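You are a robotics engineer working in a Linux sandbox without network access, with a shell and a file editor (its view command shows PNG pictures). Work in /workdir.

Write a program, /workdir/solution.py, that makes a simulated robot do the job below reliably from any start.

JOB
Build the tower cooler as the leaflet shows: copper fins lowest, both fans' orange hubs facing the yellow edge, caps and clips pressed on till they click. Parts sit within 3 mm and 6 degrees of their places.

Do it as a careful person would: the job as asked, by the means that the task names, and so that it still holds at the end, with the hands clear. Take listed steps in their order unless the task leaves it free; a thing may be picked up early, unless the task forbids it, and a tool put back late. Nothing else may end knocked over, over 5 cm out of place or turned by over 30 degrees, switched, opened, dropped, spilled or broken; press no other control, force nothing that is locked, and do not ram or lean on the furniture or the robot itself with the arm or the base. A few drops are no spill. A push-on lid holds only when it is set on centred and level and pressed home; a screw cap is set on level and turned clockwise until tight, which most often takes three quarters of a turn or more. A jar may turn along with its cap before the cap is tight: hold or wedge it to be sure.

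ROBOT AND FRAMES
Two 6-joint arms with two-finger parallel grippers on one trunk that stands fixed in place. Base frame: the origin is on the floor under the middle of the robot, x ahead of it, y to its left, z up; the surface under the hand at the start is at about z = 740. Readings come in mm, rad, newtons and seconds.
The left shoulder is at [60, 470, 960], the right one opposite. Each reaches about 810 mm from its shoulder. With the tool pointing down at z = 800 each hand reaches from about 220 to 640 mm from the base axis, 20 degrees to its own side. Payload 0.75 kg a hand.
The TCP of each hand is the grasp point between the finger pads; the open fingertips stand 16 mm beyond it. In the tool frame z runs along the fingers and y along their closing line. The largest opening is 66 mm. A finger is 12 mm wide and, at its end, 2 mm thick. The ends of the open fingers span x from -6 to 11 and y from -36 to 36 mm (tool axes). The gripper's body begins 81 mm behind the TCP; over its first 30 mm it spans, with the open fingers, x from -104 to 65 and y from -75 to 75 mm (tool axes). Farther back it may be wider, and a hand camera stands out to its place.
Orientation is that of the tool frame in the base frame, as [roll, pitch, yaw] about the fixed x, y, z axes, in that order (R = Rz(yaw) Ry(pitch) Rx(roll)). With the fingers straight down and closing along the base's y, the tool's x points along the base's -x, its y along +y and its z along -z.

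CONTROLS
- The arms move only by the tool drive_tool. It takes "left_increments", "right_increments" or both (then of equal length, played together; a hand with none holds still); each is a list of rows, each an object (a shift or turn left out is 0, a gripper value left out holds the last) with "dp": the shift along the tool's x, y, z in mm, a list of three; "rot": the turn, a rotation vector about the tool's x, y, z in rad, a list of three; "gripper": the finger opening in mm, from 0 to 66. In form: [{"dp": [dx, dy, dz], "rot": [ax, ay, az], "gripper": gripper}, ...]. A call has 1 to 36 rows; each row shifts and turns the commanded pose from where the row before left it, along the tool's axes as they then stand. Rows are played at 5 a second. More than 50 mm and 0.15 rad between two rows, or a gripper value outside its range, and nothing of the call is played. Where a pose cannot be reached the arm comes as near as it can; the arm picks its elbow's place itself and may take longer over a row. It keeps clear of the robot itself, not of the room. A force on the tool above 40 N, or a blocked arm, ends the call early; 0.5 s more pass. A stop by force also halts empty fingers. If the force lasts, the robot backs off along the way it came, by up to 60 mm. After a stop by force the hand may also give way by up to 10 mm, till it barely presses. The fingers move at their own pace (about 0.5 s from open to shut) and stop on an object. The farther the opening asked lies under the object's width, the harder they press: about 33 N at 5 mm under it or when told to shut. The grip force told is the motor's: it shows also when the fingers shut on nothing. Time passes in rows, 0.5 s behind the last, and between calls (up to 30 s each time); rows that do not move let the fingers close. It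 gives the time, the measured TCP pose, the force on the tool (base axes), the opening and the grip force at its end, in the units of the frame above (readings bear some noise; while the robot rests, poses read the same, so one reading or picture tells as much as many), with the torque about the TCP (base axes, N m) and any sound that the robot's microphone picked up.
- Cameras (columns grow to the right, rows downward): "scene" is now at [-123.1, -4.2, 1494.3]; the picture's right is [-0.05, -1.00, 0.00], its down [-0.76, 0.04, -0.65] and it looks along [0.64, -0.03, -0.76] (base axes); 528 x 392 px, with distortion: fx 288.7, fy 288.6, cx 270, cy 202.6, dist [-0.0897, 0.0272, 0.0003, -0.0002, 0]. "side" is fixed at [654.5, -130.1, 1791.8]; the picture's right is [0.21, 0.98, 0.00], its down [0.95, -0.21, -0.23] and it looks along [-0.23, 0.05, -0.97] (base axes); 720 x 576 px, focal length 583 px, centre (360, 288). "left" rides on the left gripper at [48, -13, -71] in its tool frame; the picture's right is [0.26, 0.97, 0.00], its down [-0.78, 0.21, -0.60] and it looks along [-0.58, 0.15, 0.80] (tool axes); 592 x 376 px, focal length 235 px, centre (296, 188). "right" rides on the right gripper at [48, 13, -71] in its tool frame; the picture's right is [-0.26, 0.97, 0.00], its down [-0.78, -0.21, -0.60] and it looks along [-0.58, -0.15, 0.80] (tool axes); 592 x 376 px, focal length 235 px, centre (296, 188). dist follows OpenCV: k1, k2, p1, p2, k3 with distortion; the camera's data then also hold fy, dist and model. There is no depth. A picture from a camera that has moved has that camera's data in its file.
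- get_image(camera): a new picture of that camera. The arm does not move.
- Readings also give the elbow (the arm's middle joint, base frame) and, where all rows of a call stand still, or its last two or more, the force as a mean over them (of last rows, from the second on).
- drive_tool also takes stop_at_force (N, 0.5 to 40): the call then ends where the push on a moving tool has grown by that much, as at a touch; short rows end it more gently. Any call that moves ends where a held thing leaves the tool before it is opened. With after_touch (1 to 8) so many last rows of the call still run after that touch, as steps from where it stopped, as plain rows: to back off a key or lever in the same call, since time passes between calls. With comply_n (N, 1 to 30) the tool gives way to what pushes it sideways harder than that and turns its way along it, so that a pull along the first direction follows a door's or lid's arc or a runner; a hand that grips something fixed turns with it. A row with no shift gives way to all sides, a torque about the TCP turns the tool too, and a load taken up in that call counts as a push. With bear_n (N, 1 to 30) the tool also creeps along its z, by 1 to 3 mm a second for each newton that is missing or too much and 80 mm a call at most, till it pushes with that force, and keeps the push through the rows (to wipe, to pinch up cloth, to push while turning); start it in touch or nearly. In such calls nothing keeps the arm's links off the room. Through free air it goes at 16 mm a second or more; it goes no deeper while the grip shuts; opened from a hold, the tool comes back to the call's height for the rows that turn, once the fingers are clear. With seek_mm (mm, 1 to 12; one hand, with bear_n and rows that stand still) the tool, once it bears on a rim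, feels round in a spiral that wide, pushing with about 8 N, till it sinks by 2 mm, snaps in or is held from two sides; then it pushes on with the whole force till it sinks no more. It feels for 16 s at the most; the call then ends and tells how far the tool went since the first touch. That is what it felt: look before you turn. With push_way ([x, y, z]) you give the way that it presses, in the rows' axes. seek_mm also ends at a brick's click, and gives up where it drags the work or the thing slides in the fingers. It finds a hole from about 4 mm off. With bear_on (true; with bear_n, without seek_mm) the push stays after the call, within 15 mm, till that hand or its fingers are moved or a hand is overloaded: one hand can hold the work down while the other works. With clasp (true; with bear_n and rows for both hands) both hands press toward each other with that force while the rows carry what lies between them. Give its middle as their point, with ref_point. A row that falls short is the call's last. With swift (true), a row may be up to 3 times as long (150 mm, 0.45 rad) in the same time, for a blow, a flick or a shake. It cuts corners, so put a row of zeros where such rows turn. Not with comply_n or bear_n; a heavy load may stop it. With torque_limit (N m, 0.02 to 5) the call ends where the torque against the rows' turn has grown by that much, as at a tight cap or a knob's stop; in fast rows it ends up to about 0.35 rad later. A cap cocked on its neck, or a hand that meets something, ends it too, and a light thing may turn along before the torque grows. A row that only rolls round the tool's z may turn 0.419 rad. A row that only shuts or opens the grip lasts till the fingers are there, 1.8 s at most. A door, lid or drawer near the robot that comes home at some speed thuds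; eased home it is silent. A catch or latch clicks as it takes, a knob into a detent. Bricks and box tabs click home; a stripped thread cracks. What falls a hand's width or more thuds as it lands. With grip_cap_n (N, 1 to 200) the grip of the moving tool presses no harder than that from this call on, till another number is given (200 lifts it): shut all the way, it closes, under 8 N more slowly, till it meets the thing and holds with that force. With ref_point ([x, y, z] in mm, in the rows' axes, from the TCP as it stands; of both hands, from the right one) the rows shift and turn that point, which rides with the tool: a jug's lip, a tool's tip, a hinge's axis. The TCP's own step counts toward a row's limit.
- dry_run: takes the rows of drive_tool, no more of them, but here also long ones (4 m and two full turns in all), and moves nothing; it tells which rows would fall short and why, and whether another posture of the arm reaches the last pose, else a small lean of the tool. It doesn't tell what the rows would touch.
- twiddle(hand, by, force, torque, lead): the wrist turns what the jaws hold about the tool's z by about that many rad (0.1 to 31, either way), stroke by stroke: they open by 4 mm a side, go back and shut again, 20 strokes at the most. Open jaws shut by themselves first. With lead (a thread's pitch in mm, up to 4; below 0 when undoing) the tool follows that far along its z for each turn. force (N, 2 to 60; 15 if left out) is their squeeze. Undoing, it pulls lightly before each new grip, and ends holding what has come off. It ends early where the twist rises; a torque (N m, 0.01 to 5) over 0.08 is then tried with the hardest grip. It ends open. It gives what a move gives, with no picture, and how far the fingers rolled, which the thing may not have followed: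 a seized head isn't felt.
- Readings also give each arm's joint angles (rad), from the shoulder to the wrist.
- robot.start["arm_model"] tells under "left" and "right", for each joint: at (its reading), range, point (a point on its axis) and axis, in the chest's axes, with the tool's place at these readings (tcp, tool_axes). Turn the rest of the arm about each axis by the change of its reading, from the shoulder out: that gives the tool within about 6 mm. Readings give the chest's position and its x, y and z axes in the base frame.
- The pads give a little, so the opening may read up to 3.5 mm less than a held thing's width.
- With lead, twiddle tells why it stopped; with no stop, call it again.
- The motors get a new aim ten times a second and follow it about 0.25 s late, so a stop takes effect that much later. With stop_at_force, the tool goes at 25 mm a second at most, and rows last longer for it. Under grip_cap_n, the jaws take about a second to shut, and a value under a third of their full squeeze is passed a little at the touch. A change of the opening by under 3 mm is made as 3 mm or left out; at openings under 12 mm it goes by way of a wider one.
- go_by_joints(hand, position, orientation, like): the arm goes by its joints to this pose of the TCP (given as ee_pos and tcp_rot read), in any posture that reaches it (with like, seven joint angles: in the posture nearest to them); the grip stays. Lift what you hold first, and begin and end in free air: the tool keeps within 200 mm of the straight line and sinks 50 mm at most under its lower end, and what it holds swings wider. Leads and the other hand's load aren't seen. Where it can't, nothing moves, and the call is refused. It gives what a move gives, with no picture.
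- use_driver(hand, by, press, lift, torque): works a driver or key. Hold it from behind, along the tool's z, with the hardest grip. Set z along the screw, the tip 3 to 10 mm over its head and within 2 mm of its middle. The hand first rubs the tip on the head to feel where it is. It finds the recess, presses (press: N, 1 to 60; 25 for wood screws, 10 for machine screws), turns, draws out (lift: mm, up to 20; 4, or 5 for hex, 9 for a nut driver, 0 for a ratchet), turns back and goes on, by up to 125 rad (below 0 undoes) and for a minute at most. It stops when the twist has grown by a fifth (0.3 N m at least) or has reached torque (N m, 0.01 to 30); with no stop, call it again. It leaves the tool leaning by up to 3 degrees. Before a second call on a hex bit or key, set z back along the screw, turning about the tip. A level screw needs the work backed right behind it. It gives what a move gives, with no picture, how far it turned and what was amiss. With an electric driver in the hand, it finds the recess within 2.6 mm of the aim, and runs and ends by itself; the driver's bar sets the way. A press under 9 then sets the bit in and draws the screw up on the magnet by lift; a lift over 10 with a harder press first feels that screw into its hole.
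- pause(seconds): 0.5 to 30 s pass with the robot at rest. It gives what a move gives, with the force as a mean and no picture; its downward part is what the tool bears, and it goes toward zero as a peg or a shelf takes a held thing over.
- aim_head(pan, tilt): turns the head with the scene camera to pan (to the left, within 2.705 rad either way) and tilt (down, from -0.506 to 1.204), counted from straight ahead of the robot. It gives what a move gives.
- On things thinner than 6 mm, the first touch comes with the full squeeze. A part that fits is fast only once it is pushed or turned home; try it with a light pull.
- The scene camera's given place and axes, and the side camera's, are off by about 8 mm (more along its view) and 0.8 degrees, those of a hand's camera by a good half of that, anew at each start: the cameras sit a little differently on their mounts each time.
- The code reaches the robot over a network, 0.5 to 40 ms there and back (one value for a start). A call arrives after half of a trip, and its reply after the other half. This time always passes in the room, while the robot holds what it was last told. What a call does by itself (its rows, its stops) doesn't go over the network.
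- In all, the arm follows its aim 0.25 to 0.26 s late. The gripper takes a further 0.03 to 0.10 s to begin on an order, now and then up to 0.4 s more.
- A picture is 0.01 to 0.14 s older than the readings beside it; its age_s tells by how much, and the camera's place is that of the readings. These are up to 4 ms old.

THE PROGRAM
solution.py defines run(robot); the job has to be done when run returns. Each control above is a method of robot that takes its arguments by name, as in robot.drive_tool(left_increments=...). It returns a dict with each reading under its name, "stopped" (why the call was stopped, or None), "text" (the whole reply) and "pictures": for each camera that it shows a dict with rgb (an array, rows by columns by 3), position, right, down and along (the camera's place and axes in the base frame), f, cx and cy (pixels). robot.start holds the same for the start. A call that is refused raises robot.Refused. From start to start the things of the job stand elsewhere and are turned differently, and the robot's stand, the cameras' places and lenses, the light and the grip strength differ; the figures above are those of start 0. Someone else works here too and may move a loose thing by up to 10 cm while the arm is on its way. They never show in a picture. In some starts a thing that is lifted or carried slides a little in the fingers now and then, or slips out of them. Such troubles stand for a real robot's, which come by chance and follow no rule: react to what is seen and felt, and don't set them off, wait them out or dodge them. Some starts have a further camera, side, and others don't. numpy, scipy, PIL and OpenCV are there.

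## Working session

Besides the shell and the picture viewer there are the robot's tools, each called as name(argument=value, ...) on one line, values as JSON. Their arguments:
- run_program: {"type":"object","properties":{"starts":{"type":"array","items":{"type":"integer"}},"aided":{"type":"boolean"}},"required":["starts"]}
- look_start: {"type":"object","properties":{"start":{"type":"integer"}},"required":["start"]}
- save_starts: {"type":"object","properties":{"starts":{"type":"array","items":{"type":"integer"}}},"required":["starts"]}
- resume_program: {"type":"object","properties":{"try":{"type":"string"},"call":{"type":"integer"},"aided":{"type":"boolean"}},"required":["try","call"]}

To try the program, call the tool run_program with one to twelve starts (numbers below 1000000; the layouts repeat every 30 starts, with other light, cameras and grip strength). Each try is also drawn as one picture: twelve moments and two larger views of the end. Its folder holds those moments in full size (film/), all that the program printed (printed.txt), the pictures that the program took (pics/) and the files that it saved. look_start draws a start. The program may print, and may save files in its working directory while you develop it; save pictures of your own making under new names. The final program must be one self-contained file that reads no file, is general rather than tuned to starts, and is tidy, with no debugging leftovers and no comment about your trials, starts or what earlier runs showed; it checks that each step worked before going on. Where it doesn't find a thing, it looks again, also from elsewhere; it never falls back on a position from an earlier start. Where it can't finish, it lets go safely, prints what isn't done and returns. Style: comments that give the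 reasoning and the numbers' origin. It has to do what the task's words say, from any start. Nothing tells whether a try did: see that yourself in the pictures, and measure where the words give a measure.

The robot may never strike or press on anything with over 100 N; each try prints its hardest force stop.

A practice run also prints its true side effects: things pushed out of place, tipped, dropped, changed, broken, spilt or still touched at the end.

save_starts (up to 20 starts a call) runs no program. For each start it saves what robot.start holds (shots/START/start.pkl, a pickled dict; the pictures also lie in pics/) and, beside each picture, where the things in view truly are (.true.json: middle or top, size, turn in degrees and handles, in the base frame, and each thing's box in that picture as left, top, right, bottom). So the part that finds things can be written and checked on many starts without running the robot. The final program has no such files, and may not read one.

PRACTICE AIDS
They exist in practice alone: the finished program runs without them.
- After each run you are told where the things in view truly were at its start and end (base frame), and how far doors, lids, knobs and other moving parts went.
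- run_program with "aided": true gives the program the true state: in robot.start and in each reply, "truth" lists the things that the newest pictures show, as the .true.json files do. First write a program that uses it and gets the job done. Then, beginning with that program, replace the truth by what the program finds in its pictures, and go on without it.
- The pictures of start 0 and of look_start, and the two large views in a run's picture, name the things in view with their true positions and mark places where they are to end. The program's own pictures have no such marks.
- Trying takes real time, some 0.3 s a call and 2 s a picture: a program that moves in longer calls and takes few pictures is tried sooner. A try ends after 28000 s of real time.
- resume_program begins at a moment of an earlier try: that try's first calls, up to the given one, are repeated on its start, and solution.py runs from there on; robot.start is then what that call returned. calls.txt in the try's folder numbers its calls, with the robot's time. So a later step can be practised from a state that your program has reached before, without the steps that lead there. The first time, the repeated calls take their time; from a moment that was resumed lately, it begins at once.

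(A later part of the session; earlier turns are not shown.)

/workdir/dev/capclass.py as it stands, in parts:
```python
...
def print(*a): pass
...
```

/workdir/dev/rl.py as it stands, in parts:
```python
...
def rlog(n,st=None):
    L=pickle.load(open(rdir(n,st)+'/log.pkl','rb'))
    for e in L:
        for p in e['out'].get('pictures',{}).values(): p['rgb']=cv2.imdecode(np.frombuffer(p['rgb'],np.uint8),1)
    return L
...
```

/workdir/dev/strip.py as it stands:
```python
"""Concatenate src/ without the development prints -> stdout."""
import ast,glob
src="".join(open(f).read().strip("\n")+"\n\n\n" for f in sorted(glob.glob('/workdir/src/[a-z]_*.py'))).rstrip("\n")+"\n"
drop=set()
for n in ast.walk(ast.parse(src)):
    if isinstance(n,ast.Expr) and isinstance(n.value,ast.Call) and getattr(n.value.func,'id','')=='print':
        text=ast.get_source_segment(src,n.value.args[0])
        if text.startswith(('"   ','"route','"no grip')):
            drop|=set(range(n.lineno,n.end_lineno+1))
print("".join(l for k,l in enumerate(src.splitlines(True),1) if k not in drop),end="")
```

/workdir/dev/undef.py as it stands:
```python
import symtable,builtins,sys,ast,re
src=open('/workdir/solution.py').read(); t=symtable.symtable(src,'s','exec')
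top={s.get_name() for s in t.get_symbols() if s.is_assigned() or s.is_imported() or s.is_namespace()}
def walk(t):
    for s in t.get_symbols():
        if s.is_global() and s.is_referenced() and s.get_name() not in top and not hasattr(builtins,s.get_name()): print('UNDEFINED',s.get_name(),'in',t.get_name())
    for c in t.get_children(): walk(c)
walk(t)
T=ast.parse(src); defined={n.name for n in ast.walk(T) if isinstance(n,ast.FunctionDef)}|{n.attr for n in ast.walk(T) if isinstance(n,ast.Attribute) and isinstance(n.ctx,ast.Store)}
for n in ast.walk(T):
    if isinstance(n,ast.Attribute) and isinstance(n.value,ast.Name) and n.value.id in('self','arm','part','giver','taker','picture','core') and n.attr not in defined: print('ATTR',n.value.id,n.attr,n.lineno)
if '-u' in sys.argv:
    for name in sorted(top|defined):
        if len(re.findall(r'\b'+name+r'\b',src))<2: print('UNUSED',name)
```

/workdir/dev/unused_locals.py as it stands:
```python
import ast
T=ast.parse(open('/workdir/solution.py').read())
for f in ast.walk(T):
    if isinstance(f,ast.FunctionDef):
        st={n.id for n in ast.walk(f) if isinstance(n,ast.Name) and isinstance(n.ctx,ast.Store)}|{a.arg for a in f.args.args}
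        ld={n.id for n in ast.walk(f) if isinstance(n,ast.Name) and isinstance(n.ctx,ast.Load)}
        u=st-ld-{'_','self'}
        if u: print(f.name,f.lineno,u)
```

View /workdir/v/a.png

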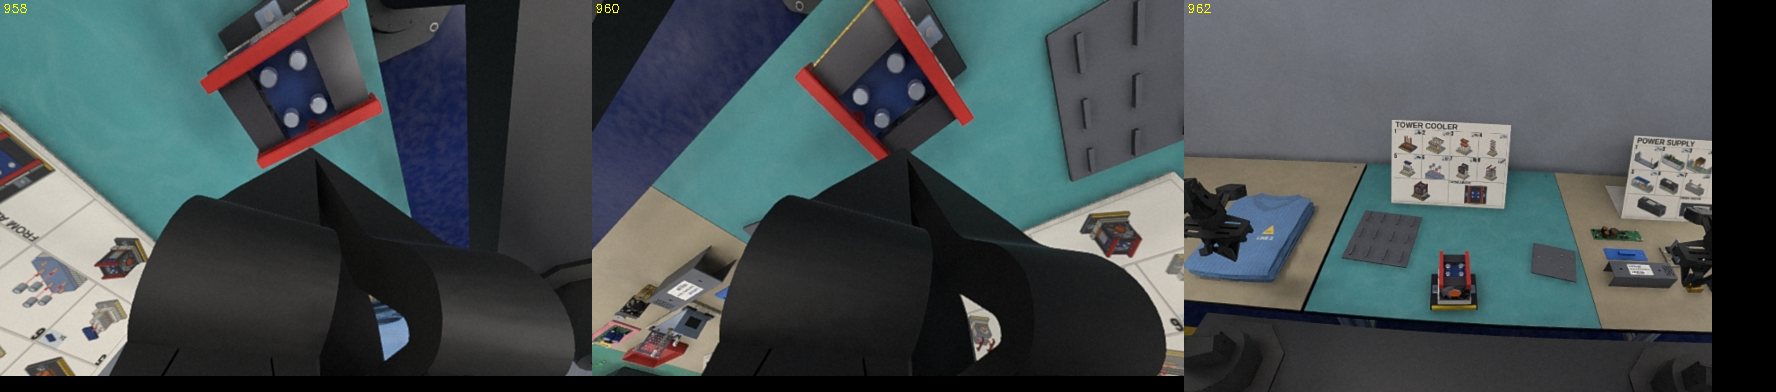

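```bash
cd /workdir && sed -n '/^def cap_near/,$p' src/f_sight.py | cut -c1-200; python - <<'EOF' 2>&1 | cut -c1-200 | head -30
import sys; sys.path.insert(0,'dev')
from rl import *
L=rlog(84,448); last=None; ims=[];lab=[]
for e in L:
    if 530<=e['n']<=612:
        T=[(t['centre'],t['yaw'],t['tilt']) for t in e['out'].get('truth') or [] if t['name']=='pipe cap' and (t['centre'][1]<-60 or t['centre'][2]>860)]
        if T!=last and e['name']=='get_image': print(e['n'],T); last=T
EOF
awk '$1>=587 && $1<=625' runs/084_start448/debug.txt | grep -v heights | cut -c1-150 | head -14; cat dev/capset.py | cut -c1-220; cat dev/capclass.py | cut -c1-220
```

```text
def cap_near(picture, expected, reach):
    """Fits of a cap near the expected one, however it lies.  So small a thing tells its distance badly,
    so there is one for each height that it may rest at: as expected, on the mat, or on a plate 8 mm thick."""
    shape, place, fits = SHAPES["cap"], carry(expected, (0, 0, 6)), []
    yaw = heading(expected, 1) - np.pi / 2
    for tilt, turns in ((0, 1), (180, 1), (90, 12)):
        spread = (8, 8, 8, 0.3 if tilt == 90 else 0.01, 0.01, 0.01)
        for pose in picture.search(shape, [cap_at(place, tilt, yaw + k * np.pi / 6) for k in range(turns)], reach, keep=1 + turns):
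            fits.append(picture.fit(shape, pose, spread, (2.5, 1.5, 1.2)))
    fit = max(fits, key=lambda fit: cap_merit(picture, fit) + 0.06 * (fit.pose[:3, 2] @ expected[:3, 2] > 0.8))
    pixel, tilt, yaw = picture.project(carry(fit.pose, (0, 0, 6))), tilt_of(fit.pose), heading(fit.pose, 1) - np.pi / 2
    spread = (0.3, 5, 5, 0.1, 0.01, 0.01) if tilt == 90 else (5, 5, 0.3, 0.01, 0.01, 0.01)
    fits = [picture.fit(shape, cap_at(picture.on_plane(pixel, z), tilt, yaw), spread, (1.5, 1.2)) for z in (place[2], TABLE + 6, TABLE + 14)]
    print("   heights", [round(fit.share, 2) for fit in fits], round(place[2] - TABLE - 6))
    return fits


def hub_vote(picture, pose, screens):
    """Positive if this fan's orange hub is on its -y face, negative if on the other; 0 if the
    picture cannot tell."""
    eye = carry(inv(pose), picture.eye) - (0, 0, 40)
    side = np.sign(eye[1])
    facing = (abs(eye[1]) - 12.5) / norm(eye)
    points = carry(pose, lattice((-5, 0, 5), 12 * side, (35, 40, 45)))
    pixels = picture.project(points)
    hidden = any(shape.hides(carry(inv(T), picture.eye), carry(inv(T), points)).any() for shape, T in screens)
    if facing < 0.15 or hidden or not picture.shows(pixels).all():
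        return 0.0
    orange = picture.at(colours(picture)["copper"], pixels).mean()
    return -side * facing * (2 * orange - 0.5)
532 [([391.0, -330.0, 746.0], -159.0, 90)]
553 [([395.0, -330.0, 746.0], -161.0, 90)]
567 [([396.0, -328.0, 772.0], -166.0, 89)]
570 [([350.0, -168.0, 766.0], 21.0, 93)]
576 [([353.0, -169.0, 746.0], 29.0, 90)]
587 [([353.0, -168.0, 767.0], 29.0, 89)]
594 []
612 [([351.0, 42.0, 875.0], 93.0, 1)]
 587    load cap 0.85 28 [-0.55  0.29 -0.93  0.13  0.15 -0.08]
 589 Once more, as the left arm fell short.
 594    load cap 0.62 28 [-0.31 -0.33 -0.41 -0.18 -0.16  0.12]
 596    put miss [-0.13 -1.6   0.7 ]
 600    measure cap 0.34 76 [-1.29  0.2   0.07  0.01 -0.11 -0.01] 
 602    measure cap 0.66 77 [ 0.71  0.01 -0.05 -0.12 -0.05 -0.02] 
 604    measure cap 0.75 78 [-0.01 -0.46  0.06  0.1  -0.05  0.  ] 
 608    pick cap left pitch 0 skew 0 miss [ 0.18 -0.32  0.11] width 10.9 12 32.4
 610    load cap 0.78 32 [-0.03  0.09 -0.57  0.   -0.32 -0.01]
 612    load cap 0.8 31 [ 0.13 -0.15 -0.01  0.06 -0.08  0.02]
 612    measure core 0.66 378 [ 0.84  0.52 -0.75  0.35  0.08  0.32] [0.   0.43 0.83]
 616    hover h 6 miss [ 0.23 -0.23  5.83]
 617    sinks to 5.0: 4.7 [ 0.42 -0.17  0.13  0.05 -0.04] False
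 618    stir 4.7 -> 1.8 [-1.06  0.46] [-0.5, 1.3, 0.6] False
"""collect the cap measurements of logged runs with the truth: /tmp/capset.pkl"""
exec(open('/workdir/dev/capdbg.py').read().split("if __name__")[0])
out=[]
for run in map(int,sys.argv[1].split(',')):
  for d in sorted(glob.glob('/workdir/runs/%03d_start*'%run)):
    st=int(d.split('start')[-1]); ns=sorted(int(f.split('_')[-1][:-4]) for f in glob.glob(d+'/state_*.pkl'))
    if not ns or not os.path.exists(d+'/log.pkl'): continue
    meas={int(l.split()[0]):float(l.split()[3]) for l in open(d+'/debug.txt') if ' measure cap ' in l}
    for b,arm,e,pic in pictures(run,st,ns[min(9,len(ns)-1)],set(meas)):
        caps=[t for t in e['out'].get('truth') or [] if t['name']=='pipe cap' and t['centre'][2]<770]
        if not caps: continue
        tip=carry(arm.pose,(0,0,40)); t=min(caps,key=lambda t:norm(np.array(t['centre'])-tip))
        if norm(np.array(t['centre'])-tip)>220: continue
        data=arm.robot.get_image(arm.side)['pictures'][arm.side]
        out.append(dict(run=run,st=st,n=e['n'],share=meas[e['n']],t=t,dist=norm(pic.eye-t['centre']),png=e['out']['pictures'][arm.side],arm={k:v for k,v in arm.__dict__.items() if k not in('robot','reply')}))
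pickle.dump(out,open('/tmp/capset.pkl','wb')); say(len(out))
for tilt in (0,90,180):
    for near in (1,0):
        s=np.array([o['share'] for o in out if abs(o['t']['tilt']-tilt)<30 and (o['dist']<135)==near])
        if len(s): say(tilt,'near' if near else 'far',len(s),np.percentile(s,(1,5,10,25,50)).round(2))
say([(o['st'],o['n'],o['share'],o['t']['tilt']) for o in out if o['share']<0.52 and o['dist']<135])
say(out[0]['t'])
exec(open('/workdir/dev/capdbg.py').read().split("if __name__")[0])
def print(*a): pass
S=pickle.load(open('/tmp/capset.pkl','rb'))
def pic_of(o):
    arm=Arm.__new__(Arm); arm.__dict__.update(o['arm']); p=dict(o['png']); p['rgb']=cv2.imdecode(np.frombuffer(p['rgb'],np.uint8),1)
    class R:
        def get_image(s,camera): return {'pictures':{arm.side:p}}
    arm.robot=R(); return arm.look()
if __name__=='__main__':
    res=collections.defaultdict(list)
    for i,o in enumerate(S):
        if o['share']<0.2 or (o['t']['tilt']<30 and i%6): continue
        pic=pic_of(o); t=o['t']; f=cap_near(pic,cap_at(t['centre'],0),5 if o['dist']<135 else 10)[0]
        view=np.degrees(np.arccos(unit(pic.eye-t['centre'])[2]))
        res[90*round(t['tilt']/90),'near' if o['dist']<135 else 'far',tilt_of(f.pose)].append((o['st'],o['n'],int(view)))
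    for k in sorted(res): say(k,len(res[k]),res[k] if k[0]!=k[2] else '')
```

```bash
cd /workdir && ls && cat mk.sh && wc -l src/*.py
```

```text
__pycache__
dev
exp
mk.sh
pics
prod_v1.py
prod_v2.py
prod_v3.py
runs
sheet_074.png
sheet_075.png
shots
solution.py
src
src_v1
src_v10
src_v11
src_v12
src_v13
src_v14
src_v15
src_v16
src_v16pre
src_v17
src_v17pre
src_v18
src_v2
src_v3
src_v4
src_v5
src_v6
src_v7
src_v8
src_v9
start0
tmp.png
v
#!/bin/bash
# mk.sh exp/eN.py  -> experiment build ; no arg -> production build (development prints stripped)
cd /workdir; if [ -n "$1" ]; then cat src/[a-z]_*.py exp/logger.py $1 > solution.py; else python dev/strip.py > solution.py; fi; python -m py_compile solution.py
python dev/undef.py
    95 src/a_geom.py
    93 src/b_shape.py
   157 src/c_parts.py
   201 src/d_picture.py
   265 src/e_arm.py
   301 src/f_sight.py
   180 src/g_world.py
   355 src/h_bench.py
   385 src/i_plan.py
   366 src/j_skills.py
   156 src/k_site.py
   254 src/l_fitting.py
   122 src/m_job.py
    11 src/z_run.py
  2941 total
```

```bash
cd /workdir && grep -n "push_clear" src/*.py | cut -c1-200
```

```text
src/i_plan.py:250:    def push_clear(self, part):
src/j_skills.py:93:        way = len(part.failed) % 4 == 3 and (self.push_clear(part) or not part.flat and self.best_shove(part))
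src/j_skills.py:155:        way = self.push_clear(part) or self.best_shove(part)
src/j_skills.py:202:        way = hemmed_in and self.push_clear(part) or self.push_into_reach(part)
```

```bash
cd /workdir && sed -n 1,215p src/j_skills.py | cut -c1-200
```

```text
# ======================================================================================
# Handling: taking a part, setting it down, and getting it into a hand that can put it on.
# ======================================================================================
class Handler(Planner):
    def regard_load(self, arm):
        """Measure how the part sits in the fingers.  They centre it and square it up along their closing
        line, but it may have slid between them or swung about that line; that is believed only on good evidence."""
        kind, picture, tool = arm.load.kind, self.look(arm), arm.pose
        back = inv(arm.taken)

        def fitted(start, expected, spread, reaches):
            return picture.fit(SHAPES[kind], tool @ start, prior_in(back[:3, :3], spread, carry(back, TIP)), reaches, expected=tool @ expected)

        # A clip's ends are hidden or out of the picture, so where it was taken counts for more.
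        fit = fitted(arm.grasp, arm.taken, (0.5, 0.4, 0.7, 0.01, 0.007, 0.02) if kind == "clip" else (1.5, 0.4, 0.7, 0.01, 0.015, 0.02), (4, 2.5, 1.5))
        print("   load", kind, round(fit.share, 2), round(fit.seen), offset(arm.grasp, inv(tool) @ fit.pose) * (1, 1, 1, 57, 57, 57))
        least = fit.share + 0.1
        for x, z, swing in lattice((0, -5, 5), (0, 4, -4), (0, -7, 7, -15, 15, -26, 26)):
            if least > 0.97:
                break
            start = shift(*TIP + (x, 0, z)) @ turn(y=swing * DEG) @ shift(*-TIP) @ inv(back)
            other = fitted(start, start, (3, 0.4, 1.5, 0.01, 0.06, 0.02), (7, 4, 2.5, 1.5))
            merit = other.share - (abs(x) + abs(z)) / 200 - abs(swing) / 400
            if merit > least and other.seen > 0.6 * fit.seen:
                fit, least, arm.taken = other, merit, inv(tool) @ other.pose
                print("   LOAD", kind, round(fit.share, 2), round(fit.seen), offset(arm.grasp, inv(tool) @ fit.pose) * (1, 1, 1, 57, 57, 57))
        if fit.share < 0.4:
            raise Trouble("the %s sits oddly in the fingers" % kind)
        arm.grasp, arm.picture = inv(tool) @ fit.pose, picture
        return picture

    def reach_for(self, arm, part, grip, above=20):
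        """Look, come nearer and look again, go down and shut the fingers.  Returns the part's pose in the tool frame."""
        planned, place = part.pose, middle(part)
        part.failed.append(grip.tool)
        self.other(arm).park()
        # A leaning hand that is drawn back along its fingers stays low, and may come over other things.
        posts = [arm.drawn_in(shift(z=above - 20) @ part.pose @ grip.tool @ shift(back * 15 / 70, 0, -back)) for back in (30, 50, 70)]
        free = itertools.takewhile(lambda T: not self.in_the_way(T, grip.opening, part, 6), posts[1:])
        arm.travel([posts[0], *free][-1], grip=grip.opening)
        if not self.measure(self.look(arm), part, 14, (-8, 0, 8)):
            raise self.lose(part)
        if part.kind == "cap":      # from this far, its place is sure but not how it lies
            part.pose = shift(*middle(part) - place) @ planned
        arm.move(arm.drawn_in(shift(z=above) @ part.pose @ grip.tool))
        if not self.measure(self.look(arm), part, 5):
            raise self.lose(part)
        if part.kind == "cap" and part.pose[:3, 2] @ planned[:3, 2] < 0.97:
            raise Trouble("the cap lies otherwise than it seemed")
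        T = part.pose @ grip.tool
        for height in (above - 8, 4):
            arm.move(arm.drawn_in(shift(z=height) @ T), pace=10)
        arm.move(T, pace=10, free=False)
        if (arm.pose - T)[2, 3] > 1.5:
            arm.move(shift(z=-1) @ T, pace=10, free=False)
        if (arm.pose - T)[2, 3] > 3.5:
            raise self.missed(part, "met something beside")
        miss = offset(T, arm.pose)
        arm.set_grip(0)
        print("   pick", part.kind, arm.side, "pitch %.0f skew %.0f" % (grip.pitch / DEG, grip.skew / DEG), "miss", miss[:3], "width", arm.opening, grip.hold.width, arm.reply[arm.side + "_grasp_force"
        # The pads give, so the opening reads up to 3.5 mm less than the width; more, and a part has jammed askew.
        if not max(grip.hold.width - 4, 0.8) < arm.opening < grip.hold.width + (0.6 if grip.skew else 2):
            if part.kind == "cap" and arm.opening < 1:      # it stands lower than it seemed
                part.pose = shift(z=TABLE + 6 - middle(part)[2]) @ part.pose
            twisted = grip.skew and part.flat and arm.opening > grip.hold.width and self.twist(arm, part, grip)
            arm.set_grip(grip.opening)
            raise Trouble("the %s had to be turned" % part.kind) if twisted else self.missed(part, "missed")
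        part.failed.pop()
        return shift(-miss[0], 0, -miss[2]) @ grip.held

    def twist(self, arm, part, grip):
        """Turn a part that has jammed askew as far as the fingers were to turn it, so that the next
        grip can be square; whether there was room for that."""
        frame = part.pose @ grip.hold.frame
        spin = frame @ turn(z=grip.skew) @ inv(frame)
        room = arm.reaches(spin @ arm.pose) and self.in_the_way(spin @ arm.pose, grip.opening, part) == []
        if room:
            arm.move(spin @ arm.pose, pace=8, free=False)
            arm.relax()
            part.lay(spin @ part.pose, True, part.rest)
        return room

    def missed(self, part, how):
        """Another grip is tried next.  If that fails too, the part is looked at afresh from several sides."""
        if len(part.failed) % 2 == 0:
            self.lose(part)
        return Trouble("the fingers %s the %s" % (how, part.kind))

    def pick(self, arm, part, grip):
        """Take a part.  If grips keep failing on it, it may be hemmed in, wedged or leaning, and gets a push first."""
        way = len(part.failed) % 4 == 3 and (self.push_clear(part) or not part.flat and self.best_shove(part))
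        if way and not way.blockers:
            self.shove(way)
            raise Trouble("the %s had to be pushed free" % part.kind)
        arm.take(part, grip, self.reach_for(arm, part, grip))
        self.take_away(part)
        arm.move(arm.drawn_in(shift(z=25) @ arm.pose), pace=8)
        self.regard_load(arm)

    def let_go(self, arm, spare):
        arm.load = None
        arm.set_grip(min(WIDEST, arm.hold.width + spare))

    def put(self, arm, goal):
        """Set the load down on the mat and see that it lies there."""
        part = arm.load
        self.other(arm).park()
        arm.travel(shift(z=22) @ goal @ inv(arm.grasp))
        with contextlib.suppress(Trouble):      # however it sits, it has to be set down
            self.regard_load(arm)
        T = goal @ inv(arm.grasp)
        arm.move(shift(z=6) @ T, pace=10)
        arm.move(shift(z=-2) @ T, pace=5, free=False)
        miss = (arm.pose @ arm.grasp - goal)[:3, 3]
        print("   put miss", miss)
        if miss[2] > 4:
            self.mat &= ~footprint(part.kind, goal, 12)
            raise Trouble("something lies where the %s was to go" % part.kind)
        part.lay(shift(*miss[:2]) @ goal, True, on_mat(part.kind, tilt_of(goal)))
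        if part.kind == "cap":
            part.pose = cap_at((*middle(part)[:2], TABLE + 6), tilt_of(goal), heading(goal, 1) - np.pi / 2)
        arm.relax()
        self.loose.append(part)
        self.let_go(arm, 12)
        arm.move(shift(z=22) @ T, pace=12)
        if not self.measure(self.look(arm), part, 8, (-6, 0, 6)):
            raise self.lose(part)

    def clear(self, way, reserved=NOWHERE, depth=0):
        """Set aside one of the things that hinder this way; whether there was any."""
        hindrances = self.lying_on(way.part) + way.blockers
        if hindrances:
            self.set_aside(hindrances[0], reserved | footprint(way.part.kind, way.part.pose, 30), depth + 1)
        return bool(hindrances)

    def move_part(self, part, find_way, reserved=NOWHERE, depth=0):
        """Move a part the way that find_way() gives, which is asked anew after each clearing; whether there was one."""
        for _ in range(5 if depth < 4 else 0):
            way = find_way()
            if way is None:
                break
            if not self.clear(way, reserved, depth):
                self.pick(way.arm, part, way.grip)
                self.put(way.arm, way.goal)
                return True
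        return False

    def set_aside(self, part, reserved, depth=0):
        """Move a part to a free place outside the reserved cells.  If it is hemmed in, it is pushed clear; if not even that, it is worked round."""
        rest = on_mat(part.kind, tilt_of(part.pose))
        if any(self.move_part(part, lambda: self.plan(part, self.handy_spots(part, rest, reserved, arm), 25), reserved, depth) for arm in self.arms[::-1]):
            return
        way = self.push_clear(part) or self.best_shove(part)
        if way is None:
            self.stuck.add(part)
        else:
            self.shove(way)
        raise Trouble("the %s cannot be lifted out of the way" % part.kind)

    def relay(self, part, finals):
        """Set a part down where one of these (cost, arm, grip) can take it."""
        finals = sorted((final for final in finals if final[0] < np.inf), key=lambda final: final[0])
        if not finals:
            raise Failure("the %s's place on the tower is out of reach" % part.kind)
        few = [final for arm in self.arms for final in [f for f in finals if f[1] is arm][:60]]
        if not (self.move_part(part, lambda: self.plan_relay(part, few)) or self.nudge(part)):
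            if self.set_right(part):
                raise Trouble("the %s had to be pushed free" % part.kind)
            self.dead_ends.append(middle(part))
            self.lose(part)
            raise Trouble("the %s seems to lie where it cannot be taken" % part.kind)

    def push_along(self, way):
        """Push a part with the shut fingertips."""
        arm, (start, end) = way.arm, way.grip
        print("   push along", way.part.kind, offset(way.part.pose, way.goal) * (1, 1, 1, 57, 57, 57))
        self.other(arm).park()
        arm.travel(shift(z=25) @ start, grip=0)
        for height in (12, 5, 1):
            arm.move(shift(z=height) @ start, pace=10)
        self.lose(way.part)     # in case the push ends early
        arm.move(shift(z=1) @ end, pace=6, free=False, stop_at_force=20)      # less than would shift the tower
        arm.move(arm.drawn_in(shift(z=25) @ end), pace=10)
        self.lost.remove(way.part)
        way.part.pose = way.goal
        self.loose.append(way.part)

    def shove(self, way):
        """A push after which the part, and whatever it or the fingers may have brushed, has to be found again."""
        corners, (start, end) = corners_of(way.part.kind, way.part.pose), way.grip
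        swept = hull(*cells(np.vstack([corners, corners + (end - start)[:3, 3]])))
        way.part.failed.append(start)
        self.push_along(way)
        for part in {way.part, *way.blockers, *(p for p in self.loose if (swept & footprint(p.kind, p.pose)).any())}:
            self.lose(part)

    def nudge(self, part):
        """Push a part that lies against a prop, or at the edge of reach, to where it can be gripped; whether there was a way."""
        hemmed_in = self.leeway[cells(corners_of(part.kind, part.pose))].min() < 8
        way = hemmed_in and self.push_clear(part) or self.push_into_reach(part)
        if way is not None and not self.clear(way):
            self.push_along(way)
            if not self.measure(self.view(way.arm, middle(part), 230) or self.look(way.arm), part, 25, range(-30, 31, 6)):
                raise self.lose(part)
        return way is not None

    def roll_up(self, way):
        """A fan that lies flat, or a cradle that lies upside down, is too wide for the fingers.  So one of them
        bears on its top, which lets the other press on its side, and they roll it over its far edge.  Neither
        slides if the two forces are about equal."""
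        arm, part, (edge, hands) = way.arm, way.part, way.grip
        print("   roll up", arm.side, edge[:3, 3], heading(edge) / DEG, hands[0][:3, 2], round(way.cost))
        edge = inv(part.pose) @ edge
```

```bash
cd /workdir && sed -n 195,300p src/i_plan.py | cut -c1-200
```

```text
    def plan(self, part, goals, rise, pitches=ANY_PITCH, true=False):
        """The cheapest way to bring a part to one of the goals, or None."""
        best, way = np.inf, None
        for arm in self.arms:
            for cost, grip, blockers in self.picks(arm, part, pitches, true, 40 if true else 14):
                more, goal = self.best_goal(arm, grip.held, grip.hold.width, goals, rise, part, best - cost)
                if goal is not None:
                    best, way = cost + more, Way(cost + more, part, arm, grip, goal, blockers)
        return way

    def brushed(self, arm, part, start, end, in_hole=False):
        """The other parts that the shut hand would touch while it pushes a part; None if it cannot make that push."""
        if not (can_work(arm, start, 25) and arm.reaches(end, 3)):
            return None
        touched = set()
        for share in (0, 1, 0.5, 0.25, 0.75):
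            near = self.in_the_way(start + share * (end - start), 0, part if share or in_hole else None)
            if near is None or part in near or self.core in near:
                return None
            touched.update(near)
        return list(touched)

    def best_push(self, arm, part, cost_at, height=2.0):
        """The push, this high above the mat, that lowers cost_at(the part's pose) most; or None.  The fingertips' lower
        corner goes beside the part, behind a clip's bar, or into a hole.  In place of a grip, this way has the hand's two poses."""
        frame, half = half_size(part.kind, part.pose)
        inward, room = unit((arm.shoulder - frame[:3, 3]) * (1, 1, 0)), self.room([part])
        normals = np.array([(1, 0, 0), (0, 1, 0), (-1, 0, 0), (0, -1, 0)])
        contacts = [(carry(frame, (normal + along * np.cross(UP, normal)) * half + height * UP), -frame[:3, :3] @ normal, (9, 15))
                    for normal in normals for along in (-0.8, 0, 0.8)]
        if part.kind == "clip":
            contacts += [(carry(part.pose, (0, y, 19)) * (1, 1, 0) + (TABLE + 5) * UP, inward, (15, 19)) for y in (-36, -26, -16, 16, 26, 36)]
        elif part.kind not in ("fan", "cap") and not part.awkward:
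            deck = CRADLE_DECK if part.kind == "cradle" else PLATE
            contacts += [(carry(part.pose, (x, y, deck - 3.5)), way, (0,)) for way in (inward, *normals @ frame[:3, :3].T) for x, y in PIPES + POSTS]
        best = Way(cost_at(part.pose) - 4, *[None] * 5)
        for (point, way, backs), stroke in itertools.product(contacts, (70, 50, 30, 15)):
            pose = pushed(part.kind, part.pose, point, stroke * way)
            cost = cost_at(pose) if room[cells(corners_of(part.kind, pose))].min() > 3 else np.inf
            for back, pitch in itertools.product(backs, np.array((0, 29, 35, 40, 44, 48)) * DEG):
                facing = -inward if back else -way      # in a hole, the corner holds only if it is drawn toward the hand
                T = pointing_down(np.arctan2(facing[1], facing[0]), pitch) @ shift(*-TIP - (TIP_HALF_WIDTH, 0, 0))
                start, end = shift(*point - back * way) @ T, shift(*point + stroke * way) @ T
                near = self.brushed(arm, part, start, end, not back) if cost < best.cost and (back or pitch) else None
                if near is not None:
                    more = sum(40 if other.kind == "fan" else 5 for other in near)      # a fan falls easily
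                    best = min(best, Way(cost + more, part, arm, (start, end), pose, near), key=lambda option: option.cost)
        return best if best.part and corners_of(part.kind, part.pose)[:, 2].min() < TABLE + 4 else None

    def push_into_reach(self, part):
        """The push that does most to bring a grip within reach, or None."""
        arm, tools = self.nearest_arm(middle(part)), [Grip(hold, flip, 45 * DEG).tool for hold in holds(part) for flip in (0, np.pi)]
        return self.best_push(arm, part, lambda pose: min(arm.stretch(pose @ tool) for tool in tools) + norm(centre_of(part.kind, pose) - arm.shoulder) / 2)

    def push_clear(self, part):
        """The push that does most to get a part away from the others, and nearer if it is far; or None."""
        room = self.room([part])

        def cost_at(pose):
            far = min(norm(pose[:2, 3] - arm.shoulder[:2]) for arm in self.arms) - 560
            return max(far, 0) / 3 - 3 * min(room[cells(corners_of(part.kind, pose))].min(), 25)

        return min(filter(None, (self.best_push(arm, part, cost_at) for arm in self.arms)), key=lambda way: way.cost, default=None)

    def best_roll(self, part, pose, room):
        """The best way to roll a part that lies flat at this pose up onto an edge, or None.  In place of
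        a grip, it has the frame of that edge and the hand's poses in it."""
        (frame, half), top = half_size(part.kind, pose), corners_of(part.kind, pose)[:, 2].max()
        thickness, ways = 25 if part.kind == "fan" else 22, []
        for quarter, flip, pitch, arm in itertools.product(range(4), (0, np.pi), (0, 12, 24, 35, -15), self.arms):
            width, length = np.roll(half[:2], quarter)
            edge = shift(z=top - thickness - TABLE) @ frame @ turn(z=quarter * np.pi / 2) @ shift(y=-length)
            # One fingertip goes 8 mm down the side, and the other as far across the top as it can.
            hand = shift(0, -31.5, TIP_HALF_WIDTH * abs(np.sin(pitch * DEG))) @ pointing_down(flip, pitch * DEG) @ shift(*-TIP)
            hands = [turn(x=angle) @ shift(0, 2 * length, thickness - 8) @ turn(x=-7.3 * DEG - max(angle - ROLL[-1], 0)) @ hand
                     for angle in (*ROLL, *TIP_UP)]
            poses = [edge @ T for T in hands]
            if (can_work(arm, poses[0], 35) and all(arm.reaches(T, 10) for T in poses)
                    and np.abs(np.diff([arm.joints_for(T) for T in poses], axis=0)).max() < 0.6):
                near = [self.in_the_way(T, WIDEST, part) for T in poses]
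                landing = room[cells(carry(edge, lattice(np.linspace(-width, width, 5), (-10, -20, -32), 0)))].min()
                if None not in near and self.core not in sum(near, []) and landing > 0:
                    near, failures = list(set(sum(near, []))), sum(norm(offset(T, poses[0])) < 15 for T in part.failed)
                    cost = abs(pitch) + length + max(posture_cost(arm, T) for T in poses) + 80 * len(near) + 25 * failures
                    ways.append(Way(cost, part, arm, (edge, hands), None, near))
        return min(ways, key=lambda way: way.cost, default=None)

    def push_to_roll(self, part):
        """The push that does most to bring a part that lies flat to where it can be rolled, or None.
        That takes some room, and a place within 480 mm of a shoulder."""
        room, stretch = self.room([part]), np.min([norm((BENCH - arm.shoulder)[:, :2], axis=1) for arm in self.arms], axis=0)
        drawbacks = np.maximum(stretch - 480, 0) + np.maximum(330 - BENCH[:, 0], 0) + 3 * np.maximum(85 - room.ravel(), 0)

        def cost_at(pose):
            roll = self.best_roll(part, pose, room)
            return roll.cost if roll else 300 + (drawbacks + norm((BENCH - centre_of(part.kind, pose))[:, :2], axis=1) / 2).min()

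        return min(filter(None, (self.best_push(arm, part, cost_at, 15) for arm in self.arms)), key=lambda way: way.cost, default=None)

    def best_shove(self, part):
        """The best push that knocks a part over the right way or off what it leans on, or None.
        Its grip is as with best_push."""
        points, room, ways = carry(part.pose, SHAPES[part.kind].edges[:, :3]), self.room([part]), []
        top, face = points[:, 2].max() - 7, part.pose[:3, {"fan": 1, "clip": 0}.get(part.kind, 2)]
        # Near its top is best, but there the tower may be in the way.
```

```bash
cd /workdir && ./mk.sh && python dev/undef.py -u | head && python dev/unused_locals.py | head; wc solution.py; grep -n "print(" solution.py | cut -c1-200; grep -n -i -E "truth|open\(|pickle|debug|trial|run 0|start [0-9]" solution.py | cut -c1-160 | head; cp solution.py prod_v4.py; diff prod_v3.py prod_v4.py | wc -l
```

```text
  2920  21386 163438 solution.py
1337:def footprint(kind, pose, margin=0.0):
1354:                taken |= footprint(part.kind, part.pose, 20 if kind == "fan" and part.kind in PACKS else 0)
1395:        under = footprint(part.kind, part.pose, 12 if part.kind == "fan" else 8)
1396:        around = footprint(part.kind, part.pose, 20) & ~under
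1398:            around &= ~footprint(other.kind, other.pose, 8)
1422:                covered &= ~footprint(part.kind, part.pose, 4)
1495:            if part.kind == "cap" and any(p.kind == "cover" and footprint(p.kind, p.pose)[cells(middle(part))] for p in parts):
1633:        grounds = [self.leeway < -3, *(footprint(p.kind, p.pose) for p in self.standing(cap)), ~grown(self.mat, 12)]
1975:            bare |= footprint(part.kind, part.pose, 12 if part.kind in ("fan", "core") else 8) & ~self.props
1978:                bare &= ~footprint(part.kind, part.pose, 12 if part.kind in ("fan", "core") else 0)
2147:            self.mat &= ~footprint(part.kind, goal, 12)
2163:            self.set_aside(hindrances[0], reserved | footprint(way.part.kind, way.part.pose, 30), depth + 1)
2223:        for part in {way.part, *way.blockers, *(p for p in self.loose if (swept & footprint(p.kind, p.pose)).any())}:
2270:            self.set_aside(min(around, key=lambda p: norm(middle(p) - middle(part) - 100 * UP)), footprint(part.kind, part.pose, 110))
2432:        marks = sum(footprint(p.kind, p.pose, 24 if p.kind == "fan" else 16) * (1 << k) for k, p in enumerate(movable)) + np.zeros(GRID, int)
2477:                swept = swept | footprint("core", shift(*place - places[0]) @ self.core.pose, min(12, norm(place - places[0]) / 3))
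2484:        self.mat |= footprint("core", core.pose, 12) & ~self.props
2520:            blockers = [p for p in self.movable if (footprint(p.kind, p.pose) & swept).any()]
2854:        unsure = sum((footprint(part.kind, part.pose, 100) for part in self.lost), NOWHERE)
2897:                print("Once more, as %s." % trouble)
2918:            print("Stopped, as %s." % failure)
2920:    print("Not put on: %s." % ", ".join(left) if left else "The cooler is built.")
108
```

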